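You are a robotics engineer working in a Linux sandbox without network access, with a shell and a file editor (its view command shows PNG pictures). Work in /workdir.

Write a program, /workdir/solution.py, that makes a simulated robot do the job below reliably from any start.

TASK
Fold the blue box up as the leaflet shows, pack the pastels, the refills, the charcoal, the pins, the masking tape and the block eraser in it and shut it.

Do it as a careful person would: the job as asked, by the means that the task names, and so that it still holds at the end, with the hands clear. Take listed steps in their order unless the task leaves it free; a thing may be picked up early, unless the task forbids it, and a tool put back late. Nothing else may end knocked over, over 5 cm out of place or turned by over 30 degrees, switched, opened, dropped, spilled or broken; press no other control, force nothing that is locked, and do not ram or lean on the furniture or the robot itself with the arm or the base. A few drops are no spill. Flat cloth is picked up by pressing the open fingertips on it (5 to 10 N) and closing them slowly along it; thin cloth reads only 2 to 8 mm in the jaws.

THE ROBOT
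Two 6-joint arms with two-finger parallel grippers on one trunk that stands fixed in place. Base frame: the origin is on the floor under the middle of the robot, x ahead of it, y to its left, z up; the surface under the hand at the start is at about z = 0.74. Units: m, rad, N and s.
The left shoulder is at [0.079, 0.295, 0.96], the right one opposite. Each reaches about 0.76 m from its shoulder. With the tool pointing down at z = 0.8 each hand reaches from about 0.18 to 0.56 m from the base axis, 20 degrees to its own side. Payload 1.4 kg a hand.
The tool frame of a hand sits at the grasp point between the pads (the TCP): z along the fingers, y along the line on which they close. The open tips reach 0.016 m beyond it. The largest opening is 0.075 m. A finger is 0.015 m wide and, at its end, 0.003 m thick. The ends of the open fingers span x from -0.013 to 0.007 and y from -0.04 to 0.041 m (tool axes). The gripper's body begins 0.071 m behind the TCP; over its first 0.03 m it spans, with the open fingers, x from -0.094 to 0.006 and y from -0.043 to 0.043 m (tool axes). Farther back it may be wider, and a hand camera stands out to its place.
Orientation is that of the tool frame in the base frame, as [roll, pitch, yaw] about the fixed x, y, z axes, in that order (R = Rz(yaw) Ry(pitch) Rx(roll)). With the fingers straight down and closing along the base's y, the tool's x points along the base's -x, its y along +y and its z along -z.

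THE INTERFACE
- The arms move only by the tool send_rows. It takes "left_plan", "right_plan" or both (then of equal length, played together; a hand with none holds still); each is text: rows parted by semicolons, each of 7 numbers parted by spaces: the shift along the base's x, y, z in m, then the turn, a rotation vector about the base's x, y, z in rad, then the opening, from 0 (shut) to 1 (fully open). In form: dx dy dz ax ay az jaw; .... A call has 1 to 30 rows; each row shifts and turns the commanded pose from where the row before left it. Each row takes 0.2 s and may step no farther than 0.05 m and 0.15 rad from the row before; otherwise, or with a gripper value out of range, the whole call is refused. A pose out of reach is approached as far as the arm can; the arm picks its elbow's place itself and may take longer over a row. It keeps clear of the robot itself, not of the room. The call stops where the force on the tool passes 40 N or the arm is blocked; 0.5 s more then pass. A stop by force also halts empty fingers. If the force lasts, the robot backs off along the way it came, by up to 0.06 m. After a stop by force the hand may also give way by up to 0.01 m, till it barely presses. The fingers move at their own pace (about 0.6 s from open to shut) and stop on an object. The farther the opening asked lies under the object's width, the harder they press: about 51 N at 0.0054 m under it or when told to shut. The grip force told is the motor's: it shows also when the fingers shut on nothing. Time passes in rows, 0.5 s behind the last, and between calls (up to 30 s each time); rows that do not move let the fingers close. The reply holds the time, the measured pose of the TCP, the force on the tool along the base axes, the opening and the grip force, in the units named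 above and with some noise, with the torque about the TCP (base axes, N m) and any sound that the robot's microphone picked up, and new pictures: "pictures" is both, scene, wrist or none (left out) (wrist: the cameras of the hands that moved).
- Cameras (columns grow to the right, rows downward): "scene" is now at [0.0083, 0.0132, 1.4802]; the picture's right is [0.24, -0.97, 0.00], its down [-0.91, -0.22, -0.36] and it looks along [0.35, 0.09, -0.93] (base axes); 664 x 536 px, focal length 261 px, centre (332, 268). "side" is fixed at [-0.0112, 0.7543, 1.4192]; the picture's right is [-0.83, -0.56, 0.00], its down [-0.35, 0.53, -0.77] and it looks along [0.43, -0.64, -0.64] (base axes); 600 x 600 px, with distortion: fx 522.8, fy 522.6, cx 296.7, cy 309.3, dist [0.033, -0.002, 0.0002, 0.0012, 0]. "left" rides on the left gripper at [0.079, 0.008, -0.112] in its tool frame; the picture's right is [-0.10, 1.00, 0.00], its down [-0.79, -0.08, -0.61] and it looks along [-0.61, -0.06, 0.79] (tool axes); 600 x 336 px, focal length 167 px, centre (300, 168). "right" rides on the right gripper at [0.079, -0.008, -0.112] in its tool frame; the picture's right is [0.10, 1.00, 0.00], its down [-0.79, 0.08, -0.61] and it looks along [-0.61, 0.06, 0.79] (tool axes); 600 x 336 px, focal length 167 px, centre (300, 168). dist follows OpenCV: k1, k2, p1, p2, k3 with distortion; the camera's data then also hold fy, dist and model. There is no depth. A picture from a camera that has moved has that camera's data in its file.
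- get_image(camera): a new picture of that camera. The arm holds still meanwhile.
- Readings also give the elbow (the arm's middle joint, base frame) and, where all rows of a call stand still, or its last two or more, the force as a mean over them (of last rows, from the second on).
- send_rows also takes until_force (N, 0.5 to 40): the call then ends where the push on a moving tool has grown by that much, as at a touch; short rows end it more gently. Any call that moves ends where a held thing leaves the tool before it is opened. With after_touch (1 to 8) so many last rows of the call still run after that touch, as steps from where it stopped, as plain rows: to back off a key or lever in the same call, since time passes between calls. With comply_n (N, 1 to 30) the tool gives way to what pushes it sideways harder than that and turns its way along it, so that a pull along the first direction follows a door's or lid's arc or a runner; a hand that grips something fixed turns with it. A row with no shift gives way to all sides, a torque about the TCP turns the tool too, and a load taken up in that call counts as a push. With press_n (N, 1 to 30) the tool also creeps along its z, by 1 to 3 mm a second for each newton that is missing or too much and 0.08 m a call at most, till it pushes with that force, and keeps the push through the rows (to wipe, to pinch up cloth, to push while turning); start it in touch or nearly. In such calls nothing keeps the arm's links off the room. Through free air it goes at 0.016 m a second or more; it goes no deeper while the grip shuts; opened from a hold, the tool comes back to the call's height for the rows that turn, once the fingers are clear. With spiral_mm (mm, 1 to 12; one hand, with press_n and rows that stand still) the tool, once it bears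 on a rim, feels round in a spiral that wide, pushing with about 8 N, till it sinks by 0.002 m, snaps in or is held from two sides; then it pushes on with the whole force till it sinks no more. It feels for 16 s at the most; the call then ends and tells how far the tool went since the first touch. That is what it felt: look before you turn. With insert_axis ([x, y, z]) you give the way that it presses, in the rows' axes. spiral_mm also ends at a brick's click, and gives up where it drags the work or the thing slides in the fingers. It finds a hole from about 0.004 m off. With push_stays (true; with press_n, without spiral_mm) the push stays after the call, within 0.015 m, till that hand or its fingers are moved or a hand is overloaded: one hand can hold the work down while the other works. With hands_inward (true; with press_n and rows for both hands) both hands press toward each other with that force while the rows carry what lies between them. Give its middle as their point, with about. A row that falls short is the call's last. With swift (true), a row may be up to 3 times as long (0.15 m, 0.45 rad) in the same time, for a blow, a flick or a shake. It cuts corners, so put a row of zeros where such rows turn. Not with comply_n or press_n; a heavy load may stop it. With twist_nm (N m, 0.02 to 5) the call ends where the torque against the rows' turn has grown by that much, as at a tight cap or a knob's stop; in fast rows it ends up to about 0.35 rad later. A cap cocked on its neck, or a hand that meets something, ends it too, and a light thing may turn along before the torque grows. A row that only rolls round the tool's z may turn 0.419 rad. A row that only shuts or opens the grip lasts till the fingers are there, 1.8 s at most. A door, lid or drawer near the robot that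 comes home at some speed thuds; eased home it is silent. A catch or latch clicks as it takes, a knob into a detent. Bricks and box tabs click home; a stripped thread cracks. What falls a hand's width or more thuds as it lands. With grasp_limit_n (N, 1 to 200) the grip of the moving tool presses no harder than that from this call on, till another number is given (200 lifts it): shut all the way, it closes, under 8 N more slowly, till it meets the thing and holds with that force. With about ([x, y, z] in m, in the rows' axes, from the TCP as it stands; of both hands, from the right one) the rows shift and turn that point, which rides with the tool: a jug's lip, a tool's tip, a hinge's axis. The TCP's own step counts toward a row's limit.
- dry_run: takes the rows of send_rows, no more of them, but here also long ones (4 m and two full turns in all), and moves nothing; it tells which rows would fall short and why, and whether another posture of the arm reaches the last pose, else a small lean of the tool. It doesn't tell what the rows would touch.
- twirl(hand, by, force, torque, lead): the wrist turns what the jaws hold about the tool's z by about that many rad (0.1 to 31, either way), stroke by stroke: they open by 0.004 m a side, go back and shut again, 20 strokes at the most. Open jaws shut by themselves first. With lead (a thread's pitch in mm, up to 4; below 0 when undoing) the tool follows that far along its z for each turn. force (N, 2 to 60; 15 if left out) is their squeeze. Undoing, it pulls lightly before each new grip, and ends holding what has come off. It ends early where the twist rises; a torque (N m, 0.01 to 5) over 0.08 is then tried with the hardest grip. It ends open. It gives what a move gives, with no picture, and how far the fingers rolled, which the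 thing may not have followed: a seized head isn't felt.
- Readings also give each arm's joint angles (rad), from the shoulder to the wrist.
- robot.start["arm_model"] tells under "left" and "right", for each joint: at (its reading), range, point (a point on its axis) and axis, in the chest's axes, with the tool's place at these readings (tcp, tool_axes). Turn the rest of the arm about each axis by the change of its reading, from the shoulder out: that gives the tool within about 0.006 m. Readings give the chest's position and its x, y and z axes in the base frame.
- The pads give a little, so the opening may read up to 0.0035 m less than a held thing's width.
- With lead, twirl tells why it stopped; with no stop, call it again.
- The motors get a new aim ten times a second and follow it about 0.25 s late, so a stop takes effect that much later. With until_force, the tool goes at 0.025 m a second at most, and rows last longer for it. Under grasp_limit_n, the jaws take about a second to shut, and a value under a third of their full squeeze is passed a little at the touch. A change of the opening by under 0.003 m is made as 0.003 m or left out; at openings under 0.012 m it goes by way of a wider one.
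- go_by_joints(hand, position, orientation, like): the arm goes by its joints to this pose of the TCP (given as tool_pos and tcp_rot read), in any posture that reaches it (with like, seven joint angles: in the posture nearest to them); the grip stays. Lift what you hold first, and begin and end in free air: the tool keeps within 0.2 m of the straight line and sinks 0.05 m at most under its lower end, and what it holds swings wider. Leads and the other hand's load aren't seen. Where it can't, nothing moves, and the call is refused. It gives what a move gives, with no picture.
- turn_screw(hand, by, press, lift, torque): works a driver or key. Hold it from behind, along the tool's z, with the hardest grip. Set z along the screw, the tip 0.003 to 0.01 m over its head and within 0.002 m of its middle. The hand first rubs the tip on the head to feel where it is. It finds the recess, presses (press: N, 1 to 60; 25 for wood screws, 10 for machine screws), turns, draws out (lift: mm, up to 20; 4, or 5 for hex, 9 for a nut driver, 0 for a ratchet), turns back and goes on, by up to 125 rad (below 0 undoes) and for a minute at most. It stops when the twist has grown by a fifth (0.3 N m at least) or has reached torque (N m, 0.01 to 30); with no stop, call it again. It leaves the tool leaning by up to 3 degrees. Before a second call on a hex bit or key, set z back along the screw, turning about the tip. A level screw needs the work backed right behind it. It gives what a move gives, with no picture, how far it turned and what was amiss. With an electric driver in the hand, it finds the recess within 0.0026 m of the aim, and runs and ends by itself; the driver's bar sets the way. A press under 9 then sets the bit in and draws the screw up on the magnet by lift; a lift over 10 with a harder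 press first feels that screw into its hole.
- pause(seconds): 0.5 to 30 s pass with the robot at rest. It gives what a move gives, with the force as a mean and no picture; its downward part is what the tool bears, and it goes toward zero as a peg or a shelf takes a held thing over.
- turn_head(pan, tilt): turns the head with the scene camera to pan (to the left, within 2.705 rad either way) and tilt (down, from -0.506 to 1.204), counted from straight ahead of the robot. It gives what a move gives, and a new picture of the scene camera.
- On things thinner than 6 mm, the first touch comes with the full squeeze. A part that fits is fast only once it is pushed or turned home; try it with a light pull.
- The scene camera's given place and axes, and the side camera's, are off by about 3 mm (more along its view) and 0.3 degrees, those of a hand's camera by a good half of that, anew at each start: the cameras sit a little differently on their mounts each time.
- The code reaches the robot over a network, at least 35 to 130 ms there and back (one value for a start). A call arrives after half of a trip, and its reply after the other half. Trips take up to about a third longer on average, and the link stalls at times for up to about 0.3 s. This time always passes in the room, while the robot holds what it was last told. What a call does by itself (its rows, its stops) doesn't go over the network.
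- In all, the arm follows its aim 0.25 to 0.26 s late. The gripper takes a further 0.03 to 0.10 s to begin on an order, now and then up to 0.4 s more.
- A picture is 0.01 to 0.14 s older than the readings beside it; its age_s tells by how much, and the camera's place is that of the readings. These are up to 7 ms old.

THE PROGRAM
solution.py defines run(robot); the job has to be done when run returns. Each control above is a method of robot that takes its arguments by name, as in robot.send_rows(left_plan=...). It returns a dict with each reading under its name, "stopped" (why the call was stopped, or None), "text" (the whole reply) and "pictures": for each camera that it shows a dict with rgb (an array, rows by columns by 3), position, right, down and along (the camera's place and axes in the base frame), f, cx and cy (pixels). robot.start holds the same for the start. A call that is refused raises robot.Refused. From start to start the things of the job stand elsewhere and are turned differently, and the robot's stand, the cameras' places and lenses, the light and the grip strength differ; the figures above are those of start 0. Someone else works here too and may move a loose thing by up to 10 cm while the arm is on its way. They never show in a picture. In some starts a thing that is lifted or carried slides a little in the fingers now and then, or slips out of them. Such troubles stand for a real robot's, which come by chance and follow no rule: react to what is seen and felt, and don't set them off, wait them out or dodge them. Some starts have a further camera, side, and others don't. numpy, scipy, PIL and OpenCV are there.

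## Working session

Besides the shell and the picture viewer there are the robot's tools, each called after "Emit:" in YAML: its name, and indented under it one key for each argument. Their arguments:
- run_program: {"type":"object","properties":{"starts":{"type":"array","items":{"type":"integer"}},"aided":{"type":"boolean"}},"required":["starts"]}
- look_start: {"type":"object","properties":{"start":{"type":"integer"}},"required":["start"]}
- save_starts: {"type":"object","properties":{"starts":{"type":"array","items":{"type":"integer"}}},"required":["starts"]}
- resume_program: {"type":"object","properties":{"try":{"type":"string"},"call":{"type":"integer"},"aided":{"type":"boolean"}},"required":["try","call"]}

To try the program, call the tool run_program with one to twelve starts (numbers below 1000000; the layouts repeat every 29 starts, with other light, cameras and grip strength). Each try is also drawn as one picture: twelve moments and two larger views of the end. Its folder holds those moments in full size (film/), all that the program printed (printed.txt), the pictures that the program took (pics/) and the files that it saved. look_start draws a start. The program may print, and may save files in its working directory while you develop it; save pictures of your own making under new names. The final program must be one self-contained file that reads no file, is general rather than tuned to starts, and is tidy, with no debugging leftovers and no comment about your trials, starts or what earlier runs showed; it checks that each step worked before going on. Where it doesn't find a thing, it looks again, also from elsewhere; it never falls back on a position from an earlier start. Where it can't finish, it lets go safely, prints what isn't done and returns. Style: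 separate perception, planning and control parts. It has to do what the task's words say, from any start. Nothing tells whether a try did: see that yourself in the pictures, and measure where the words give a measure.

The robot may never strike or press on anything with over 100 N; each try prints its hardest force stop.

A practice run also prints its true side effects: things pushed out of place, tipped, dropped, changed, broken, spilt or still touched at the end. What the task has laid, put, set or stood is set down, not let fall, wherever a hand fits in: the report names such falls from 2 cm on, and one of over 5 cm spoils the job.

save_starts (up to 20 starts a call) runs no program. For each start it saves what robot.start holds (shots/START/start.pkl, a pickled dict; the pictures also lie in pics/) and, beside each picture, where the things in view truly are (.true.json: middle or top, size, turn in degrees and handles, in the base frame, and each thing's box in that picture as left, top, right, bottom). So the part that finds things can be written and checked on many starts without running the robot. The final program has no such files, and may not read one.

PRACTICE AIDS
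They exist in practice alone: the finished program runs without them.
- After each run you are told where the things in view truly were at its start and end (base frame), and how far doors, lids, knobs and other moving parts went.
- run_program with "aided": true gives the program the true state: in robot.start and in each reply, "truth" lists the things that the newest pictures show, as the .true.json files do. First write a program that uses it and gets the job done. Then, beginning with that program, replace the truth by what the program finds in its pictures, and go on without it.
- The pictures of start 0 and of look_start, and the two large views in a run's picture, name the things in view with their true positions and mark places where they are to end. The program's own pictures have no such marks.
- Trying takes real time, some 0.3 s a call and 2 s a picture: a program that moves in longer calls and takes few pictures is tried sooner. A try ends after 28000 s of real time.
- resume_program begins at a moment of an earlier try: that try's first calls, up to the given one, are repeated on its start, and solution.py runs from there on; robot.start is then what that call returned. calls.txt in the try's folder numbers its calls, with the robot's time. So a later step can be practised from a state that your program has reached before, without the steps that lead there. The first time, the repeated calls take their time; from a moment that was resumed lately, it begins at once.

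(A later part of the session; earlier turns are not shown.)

```bash
cd /workdir; sed -n 480,910p src/e_planning.py
```

```text
    def raising(self):
        """(left, right) waypoints till the lid leans over the box."""
        backs = np.linspace(min(self.back, 85), 90, 6)
        return [(self.spanning(back, 0, (back - backs[0]) / 20), self.holding(force=(hold, -8)))
                for back, hold in zip(backs, (0, 0, 0, 1, 1, 2))] + [
            (self.spanning(90, lid, push), self.holding(force=(hold, -8)))
            for lid, push, hold in ((12, 4, 3), (22, 6, 4), (30, 6.5, 4))]

    def handing_over(self):
        return [(self.spanning(90, 30, 6.5), self.holding(force=(4, 0)))] + [
            (self.spanning(90, lid, 6.5), self.backstop(roll, 4))
            for lid, roll in ((30, 10), (33, 25), (36, 40), (38, 55))]

    def lowering(self):
        return [(self.spanning(90, lid, push, slant, off), self.backstop(55, hold))
                for lid, push, slant, off, hold in ((45, 6.5, 3, 10, 3), (52, 6, 6, 7, 2),
                                                    (60, 5, 8, 6, 1.5), (self.AJAR, 4.5, 10, 5, 1))]

    def withdrawing(self):
        return [self.backstop(55, 0, 6), self.backstop(55, 0, 35), self.pointing((-120, 86))]

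    def ready(self):
        return self.spanning(90, self.AJAR, 4.5, 10, 1), self.on_flap(self.AJAR, self.flap, 0, 24, 15)

    def tucking(self):
        stages = [(self.AJAR, push, flap, bend, down) for push, flap, bend, down in zip(
            (4, 3, 3, 3.5), np.linspace(self.flap, 110, 4), (0, 1.5, 3.5, 5.5), (28, 26, 24, 22))]
        stages += [(72, 5, 108, 5.5, 21), (77, 5, 106, 6, 18)]
        return [(self.spanning(90, lid, push, 10, 1, brace=0.88 * bend), self.on_flap(lid, flap, bend, down))
                for lid, push, flap, bend, down in stages]

    def pressing(self):
        return [(self.spanning(90, 81, 5, 5, 1, brace=4), self.on_flap(81, 100, 5, 12)),
                (self.spanning(90, 84, 5, 0, 1), self.pointing((-85, 62))),
                (self.spanning(90, 90, 9, 0, 1), self.pointing((-95, 70)))]

    def _pairs(self):
        return ([(self.start(), self.holding(HOVER + 12, 35))] + self.raising()[::4] + self.handing_over()[2::2]
                + [(self.lowering()[-1][0], right) for right in self.withdrawing()]
                + self.tucking()[3::2] + self.pressing()[::2])

    def keys(self):
        return [left for left, _ in self._pairs()]

    def partner_keys(self):
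        return [right for _, right in self._pairs()]


@dataclass
class Grasp(Way):
    """Takes an item from above.  Spare: by how much the fingers open wider than it."""
    item: Item
    spot: np.ndarray
    turn: float
    tilt: float
    roll: float
    spare: float
    MIDDLE = (-1.5, 0, 12)

    @property
    def width(self):
        return self.item.size[0 if self.turn % 180 else 1]

    def pose(self, spare):
        """A rolled hand goes lower, so that its upper finger gets hold as well."""
        gap = min(self.width + spare, OPEN)
        waypoint = hand_at(ZERO, self.turn, self.tilt, self.roll, gap, at=self.MIDDLE)
        tips = apply(waypoint.pose, np.r_[finger_points(gap, 1, [0]), finger_points(gap, -1, [0])])
        lift = np.clip(8 - self.width * abs(sin(self.roll)), 0, 4.5) - tips[:, 2].min()
        return waypoint._replace(pose=self.spot @ waypoint.shifted(z=lift).pose)

    def above(self):
        return self.pose(OPEN).shifted(z=HOVER - 12)

    def keys(self):
        return [self.above(), self.pose(self.spare)]


@dataclass
class Stow(Way):
    """Sets a grasped item down in its slot; one that hangs askew pivots flat between the pads."""
    grasp: Grasp
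    turn: float
    tilt: float

    def pose(self, height=0, spare=7):
        lying = replace(self.grasp, spot=self.grasp.item.home, turn=self.turn, tilt=self.tilt, roll=0)
        return lying.pose(spare).shifted(z=height)

    def keys(self):
        return [self.pose(HOVER), self.pose()]


def lid_ways(kind, angles, tilts):
    return [kind("left", abs(tilt - tilts[0]) / 2, angles["back"], angles["lid"], angles["flap"], tilt)
            for tilt in tilts]


def pinches(name, angles):
    """A rolled hand comes low, so it had better lean away from the panels that stand."""
    stride, found = PANELS[name].width / 4 if name in SIDES else 15, slabs([angles])
    ways = [Pinch(hand, 2 * abs(k) + 44 - roll, name, max(angles[name], 0), k * stride, sense, roll)
            for hand in HANDS for k in (0, -1, 1) for sense in (1, -1) for roll in (44, 37)]
    gaps = [off_card(apply(way.rolling(way.INSET, way.span)[-1].pose, PALM), found) for way in ways]
    return [replace(way, cost=way.cost + max(24 - gap, 0)) for way, gap in zip(ways, gaps)]


def sweeps(name, angle, peak):
    stride = PANELS[name].width / 4 if name in SIDES else 15
    return [Sweep(hand, abs(k) + tilt / 10, name, angle, k * stride, sense, tilt, peak)
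            for hand in HANDS for k in (0, -1, 1) for sense in (1, -1) for tilt in (0, 12, 25)]


def ear_turns(name, angles, peak):
    angle, wall = angles[name], angles[PANELS[name].parent]
    return [EarTurn(hand, lead / 8, name, angle, wall, max(angle, 0) + lead, peak)
            for hand in HANDS for lead in range(0, 49, 8)]


def cracks(angles):
    return [Crack(hand, tilt / 2, angles, tilt) for hand in HANDS for tilt in (0, 10)]


def tucks():
    return [Tuck(hand, abs(tilt - 10) / 4, tilt) for hand in HANDS for tilt in (10, 0, 20)]


def presses(v):
    return [Press(hand, tilt / 2, v, tilt) for hand in HANDS for tilt in (0, 10)]


def grips_to_slide(box):
    names = [side for side in SIDES if box.angles[side] > 72] + ["front"] * is_upright(box.angles)
    if not names:
        return [Drag("left", abs(offset + 30) / 20, offset, -box.yaw / 2) for offset in (-60, -30, 0, 30)]
    return [WallGrip(hand, abs(offset) / 20 + tilt / 10 + 3 * (name in SIDES), name, offset, sense, tilt)
            for name in names for hand in HANDS for offset in (0, -35, 35) for sense in (1, -1)
            for tilt in (0, 15)]


def is_upright(angles):
    """Left to itself, the front wall stands only with its inner wall down."""
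    return bool(angles["front"] > 83)


def is_inside(spot):
    return bool((abs(spot[:2, 3]) < (95, 70)).all())


def offset(item, spot, other):
    """By how much an item has shifted and turned between two spots."""
    turn = 0 if item.round else abs(wrap(heading(spot[:2, 0]) - heading(other[:2, 0]), 180))
    return length(spot[:2, 3] - other[:2, 3]), turn


def is_clear(item, spot):
    """Whether an item in the box leaves room for the lid's wings and flap."""
    extent = np.full(2, item.size[0] / 2) if item.round else abs(spot[:2, :2]) @ item.size[:2] / 2
    return bool((abs(spot[:2, 3] - (0, 1.5)) + extent < (86.5, 61.5)).all())


def is_stowed(item, spot):
    """Whether it leaves room for the other items as well."""
    points = lattice(*(np.linspace(-size / 2, size / 2, 21) for size in item.size[:2]), [0])
    points = apply(spot, points[item.outside(*points.T[:2]) < 0.1])[:, :2]
    return (is_clear(item, spot) and abs(spot[1, 3] - item.slot[1]) < 7
            and all(other.outside(*(points - other.slot).T).min() > 0 for other in ITEMS if other != item))


# ---- room ----------------------------------------------------------------------------

AMPLE = 20          # clearance beyond which more is no better
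NO_ROOM = -99.0


def slabs(shapes):
    """The panels that stand off the table in any of these shapes: (frames, centres, half sizes)."""
    found = []
    for angles in shapes:
        for name, fold in panel_frames(angles).items():
            if fold[2, 2] < 0.98 or fold[2, 3] > 6 or name == "flap":
                corners = np.array(PANELS[name].outline)
                found.append((invert(fold), np.r_[corners.min(0) + corners.max(0), CARD] / 2,
                              np.r_[np.ptp(corners, axis=0), CARD] / 2))
    return found


def off_card(points, found, radii=0):
    return np.min([(length(np.maximum(abs(apply(fold, points) - centre) - half, 0)) - radii).min(-1)
                   for fold, centre, half in found], axis=0)


def off_things(waypoint, found):
    """How near the hand comes to any of these slabs."""
    fingers = [finger_points(waypoint.gap, side, range(0, 73, 4)) for side in (1, -1)]
    return off_card(apply(waypoint.pose, np.vstack([HAND_BODY] + fingers)), found)


def off_trunk(balls):
    """From the platform that carries the arms."""
    return (length(np.maximum(balls[..., [0, 2]] - (170, 868), 0)) - RADII).min(-1)


def apart(balls, others):
    squares = ((balls ** 2).sum(-1)[..., None] + (others ** 2).sum(-1)[..., None, :]
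               - 2 * balls @ others.swapaxes(-1, -2))
    return (np.sqrt(abs(squares)) - RADII - RADII[:, None]).min((-1, -2))


def poses_of(waypoints):
    return np.array([w.pose for w in waypoints]), np.array([w.gap for w in waypoints], float)


@dataclass
class Plan:
    score: float = NO_ROOM
    room: float = NO_ROOM
    box: Box = None             # where the box has to lie
    way: Way = None
    hold: Waypoint = None       # of the other hand, which presses the box on the table
    grip: Way = None            # by which the box is slid there


class Planner:
    """Chooses where the box lies, which hand does what, and how the arms get there."""
    STATION = np.array([375, -75, 0])

    def __init__(self, belief, ground):
        self.chains = {hand: belief.true_chain(hand) for hand in HANDS}
        self.as_read, self.box, self.ground = belief.chains, belief.box, ground

    def _reach(self, hand, poses, gaps):
        """The room that an arm has at each of these poses, and its balls as the robot's own guard sees them."""
        angles, miss = self.chains[hand].solve(poses)
        balls = arm_balls(self.as_read[hand], angles, gaps)
        room = np.minimum(150 * self.chains[hand].slack(angles), off_trunk(balls) + 4)
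        return np.where(miss < 0.5, room, NO_ROOM), balls

    def arrange(self, ways, shapes=(), spots=(), press=0, moves=0):
        """The best of these ways, with a hold on one of the spots if there are any.

        The more often the box has been moved for it, the less room will do.
        """
        best = self._best([self.box], [None], [0], ways, shapes, spots, press)
        if best.room >= (12, 7, 3, NO_ROOM)[moves]:
            return best
        moved = self._best(*self._places(), ways, shapes, spots, press)
        return max(best, moved, key=lambda plan: plan.score)

    def _best(self, boxes, grips, costs, ways, shapes, spots, press):
        best = Plan()
        if not boxes:
            return best
        places = np.array([box.pose for box in boxes])
        rooms, balls = zip(*(self._room_of(way, places) for way in ways))
        rooms = np.minimum(rooms, AMPLE)
        charges = np.add.outer([way.cost for way in ways], costs)
        holds = self._holds(spots, press, shapes) if len(spots) else None
        reached = {}
        for flat in np.argsort(charges - rooms, axis=None)[:400]:
            w, p = np.unravel_index(flat, rooms.shape)
            room, hold, charge = rooms[w, p], None, charges[w, p]
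            if room - charge <= best.score:
                break
            if holds:
                key = (OTHER[ways[w].hand], p)
                if key not in reached:
                    reached[key] = self._reach_holds(key[0], places[p], holds, shapes)
                own, own_balls, index = reached[key]
                if not len(index):
                    continue
                own = np.minimum(own, apart(own_balls[:, None], balls[w][p]).min(1) - 12).clip(None, room)
                choice = np.argmax(own - holds[1][index])
                room, hold, charge = own[choice], holds[0][index[choice]], charge + holds[1][index[choice]]
            if room - charge > best.score:
                best = Plan(room - charge, room, boxes[p], ways[w], hold, grips[p])
        return best

    def _room_of(self, way, places):
        poses, gaps = poses_of(way.keys())
        room, balls = self._reach(way.hand, places[:, None] @ poses, gaps)
        if way.partner_keys():
            others, other_gaps = poses_of(way.partner_keys())
            other, other_balls = self._reach(OTHER[way.hand], places[:, None] @ others, other_gaps)
            room = np.min([room, other, apart(balls, other_balls) - 6], axis=0)
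        room = room.min(1)
        points = np.vstack([apply(pose, finger_points(gap, side, (0, 20)))
                            for pose, gap in zip(poses, gaps) for side in (1, -1)])
        for low, spare in ((points[points[:, 2] < 8], 8), (points[points[:, 2] < 26], 24)):
            room = np.minimum(room, self.ground.room(apply(places, low)).min(1, initial=AMPLE) + spare)
        footing, brinks = (apply(places, points)[..., 0] - self.ground.edge
                           for points in (way.footing(), way.brinks()))
        return np.c_[room, 1.5 * np.c_[footing, abs(brinks)] - 6].min(1), balls

    @staticmethod
    def _holds(spots, press, shapes):
        """Waypoints that press on the spots, what each costs, and its room among the panels."""
        choices = lattice(range(len(spots)), range(-140, 141, 20), (0, 12, 22, 32, 42))
        holds = [hand_at(np.r_[spots[int(k)], CARD], yaw, tilt, 0, 15, -press * Z, TIP_CORNER)
                 for k, yaw, tilt in choices]
        room = 2 * off_card(apply(poses_of(holds)[0], hand_points(15)), slabs(shapes)) + 4
        keep = room > 8
        return list(itertools.compress(holds, keep)), (choices @ [0.4, 0, 0.05])[keep], room[keep]

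    def _reach_holds(self, hand, place, holds, shapes):
        poses = poses_of(holds[0])[0]
        room, balls = self._reach(hand, place @ poses, 15)
        index = np.flatnonzero((room > 4) & (apply(place @ poses, TIP)[:, 0] > self.ground.edge + 15))
        if not len(index):
            return room[index], balls[index], index
        above = self._reach(hand, frame(origin=HOVER * Z) @ place @ poses[index], 15)[0]
        links = off_card(apply(invert(place), balls[index, 8:]), slabs(shapes), RADII[8:])
        return np.min([room[index], holds[2][index], above + 6, 2 * links + 4], axis=0), balls[index], index

    def _places(self):
        """Where the box can be slid to: the boxes, the grips for it, and what each costs."""
        here = np.array([self.box.x, self.box.y, self.box.yaw])
        places = lattice(range(335, 476, 10), range(-195, 76, 15), range(-40, 41, 8))
        places = places[places[:, 0] > self.ground.edge + 65]
        outline = mark_places(self.box.placed(0, 0, 0), np.arange(0, len(MARK_PANEL), 3))[0] - TABLE * Z
        outline = outline[outline[:, 2] < 24]
        least = min(10, self.ground.room(apply(self.box.pose, outline)).min())
        tight = np.zeros(len(places))
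        for share in (1, 0.5, 0.25, 0.75, 0.12):
            poses = np.array([self.box.placed(*(here + share * (place - here))).pose for place in places])
            points = apply(poses.reshape(-1, 4, 4), outline)
            tight = np.maximum(tight, (10 if share == 1 else least) - self.ground.room(points).min(1))
            keep = (tight < 10) & (points[..., 0].max(1) < self.ground.limit + 5)
            places, tight = places[keep], tight[keep]
        boxes = [self.box.placed(*place) for place in places]
        poses = np.array([box.pose for box in [self.box] + boxes])
        grips = [grip for grip in grips_to_slide(self.box) if self._room_of(grip, poses[:1])[0][0] > 4]
        if not grips or not boxes:
            return [], [], []
        rooms = np.array([self._room_of(grip, poses)[0] for grip in grips])
        rooms = np.minimum(rooms[:, 1:], rooms[:, :1]).clip(None, AMPLE)
        choice = (rooms - [[grip.cost] for grip in grips]).argmax(0)
        costs = 3 + 1.2 * tight + length((places - self.STATION) * [1, 1, 3]) / 25
        good = np.flatnonzero(rooms[choice, np.arange(len(boxes))] > 4)
        return [boxes[k] for k in good], [grips[choice[k]] for k in good], costs[good]

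    def stows(self, item, spots):
        """The ways to put an item in its slot, each with its best grasp.  Spots: of all, in the box frame."""
        found = slabs([self.box.angles]) + [
            (invert(spot), other.size[2] / 2 * Z, np.array(other.size) / 2)
            for other, spot in spots.items() if other != item]
        turns = range(0, 360, 30 if item.round else 90 if item.size[0] < OPEN - 18 else 180)
        ways = []
        for hand in HANDS:
            grasps = self._grasps(hand, item, spots[item], turns, found)
            for turn, tilt in lattice(turns, (0, 10, 20, 30)):
                fitting = [(grasp.cost + (grasp.tilt - tilt) ** 2 / 80, k) for k, grasp in enumerate(grasps)
                           if (item.round or (grasp.turn - turn) % 180 == 0) and abs(grasp.tilt - tilt) <= 30]
                if fitting:
                    cost, best = min(fitting)
                    way = Stow(hand, cost, grasps[best], turn, tilt)
                    ways.append(replace(way, cost=cost + 3 * max(5 - off_things(way.pose(), found), 0)))
        return sorted(ways, key=lambda way: way.cost)[:30]

    def _grasps(self, hand, item, spot, turns, found):
        rolls = [0] if item.round else [0, *lattice((1, -1), (4, 8, 12, 15, 18, 21)).prod(1)]
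        grasps = [Grasp(hand, abs(tilt) / 8 + abs(roll) / 2 + (22 - spare) / 3, item, spot, turn, tilt, roll, spare)
                  for turn, tilt, roll, spare in lattice(turns, (-20, -10, 0, 10, 20, 28, 35), rolls, (22, 10))]
        poses, gaps = poses_of([key for grasp in grasps for key in grasp.keys()])
        rooms = self._reach(hand, self.box.pose @ poses, gaps)[0].reshape(-1, 2).min(1)
        usable = []
        for grasp, room in zip(itertools.compress(grasps, rooms > 3), rooms[rooms > 3]):
            free = off_things(grasp.pose(grasp.spare), found)
            if free > 1.5:
                usable.append(replace(grasp, cost=grasp.cost + max(12 - room, 0) / 2 + 2 * max(7 - free, 0)))
        return usable

    def route(self, hand, postures, goal, gap):
        """Joint angles by way of which an arm gets to a goal through free air."""
        chain, start = self.chains[hand], postures[hand][0]
        other = arm_balls(self.as_read[OTHER[hand]], *postures[OTHER[hand]])
        found, body = slabs([self.box.angles]), hand_points(max(gap, postures[hand][1]))
        to_box, parked = invert(self.box.pose), chain.solve(PARKED[hand].pose)[0]

        def room(angles):
            points, balls = apply(to_box @ chain.forward(angles)[0], body), arm_balls(self.as_read[hand], angles, gap)
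            return np.min([off_card(points, found), off_card(apply(to_box, balls[:, 8:]), found, RADII[8:]),
                           points[..., 2].min(-1) - 25, off_trunk(balls), apart(balls, other) - 8,
                           200 * chain.slack(angles) + 5])

        def raised(angles, by):
            return chain.solve(frame(origin=by * Z) @ chain.forward(angles)[0], angles)[0]

        def worth(nodes):
            path = np.vstack([np.linspace(a, b, 14) for a, b in zip([start] + nodes, nodes)])
            return min(room(path) + 2, room(np.array([start, goal])), AMPLE) - len(nodes)

        lifts = [([], [])] + [([raised(start, by)], [raised(goal, by)]) for by in (50, 110)]
        return max((up + via + down + [goal] for via in ([], [parked]) for up, down in lifts), key=worth)

    def overlooks(self, x, y):
        """For each hand that can: (hand, waypoint) from which a place on the table shows."""
        found, results, target = slabs([self.box.angles]), [], np.array([x, y, TABLE + HOVER + 25])
        for hand, chain in self.chains.items():
            points = [hand_at(target, chain.bearing(target), tilt, gap=OPEN) for tilt in (0, 15, 30)]
            poses = poses_of(points)[0]
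            usable = ((self._reach(hand, poses, OPEN)[0] > 10)
                      & (off_card(apply(invert(self.box.pose) @ poses, hand_points(OPEN)), found) > 15))
            results += [(hand, waypoint) for waypoint in itertools.compress(points, usable)][:1]
        return results

    def lookouts(self, names, cameras):
        """For each hand that can: (worth, hand, waypoint) from which the creases' angles show best."""
        columns = [3 + CREASES.index(name) for name in names]
        carried = np.flatnonzero(CARRIED[MARK_PANEL][:, np.array(columns) - 3].any(1))
        target = mark_places(self.box, carried)[0].mean(0)
        found, to_box, results = slabs([self.box.angles]), invert(self.box.pose), []
        for hand, (camera, free) in cameras.items():
            chain = self.chains[hand]
            choices = lattice((-50, -25, 0, 25, 50), (0, 20, 40), (45, 85))
            points = [hand_at(target, chain.bearing(target) + turn, tilt, gap=OPEN, at=(12, 0, TIP[2] + off))
                      for turn, tilt, off in choices]
            points = [w.shifted(z=max(0, TABLE + HOVER - apply(w.pose, TIP)[2])) for w in points]
            poses = poses_of(points)[0]
            usable = ((self._reach(hand, poses, OPEN)[0] > 12)
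                      & (off_card(apply(to_box @ poses, hand_points(OPEN)), found) > 20))
            ranked = []
            for waypoint in itertools.compress(points, usable):
                seeing = replace(camera, pose=waypoint.pose @ camera.pose)
                marks = visible_marks(seeing, free, self.box)
                slopes = mark_slopes(seeing, self.box, marks.index, marks.normal)[2][:, columns]
                ranked.append((np.log((slopes ** 2).sum(0) + 0.01).mean(), hand, waypoint))
            results += [max(ranked, key=lambda entry: entry[0])] if ranked else []
        return sorted(results, key=lambda entry: -entry[0])
```

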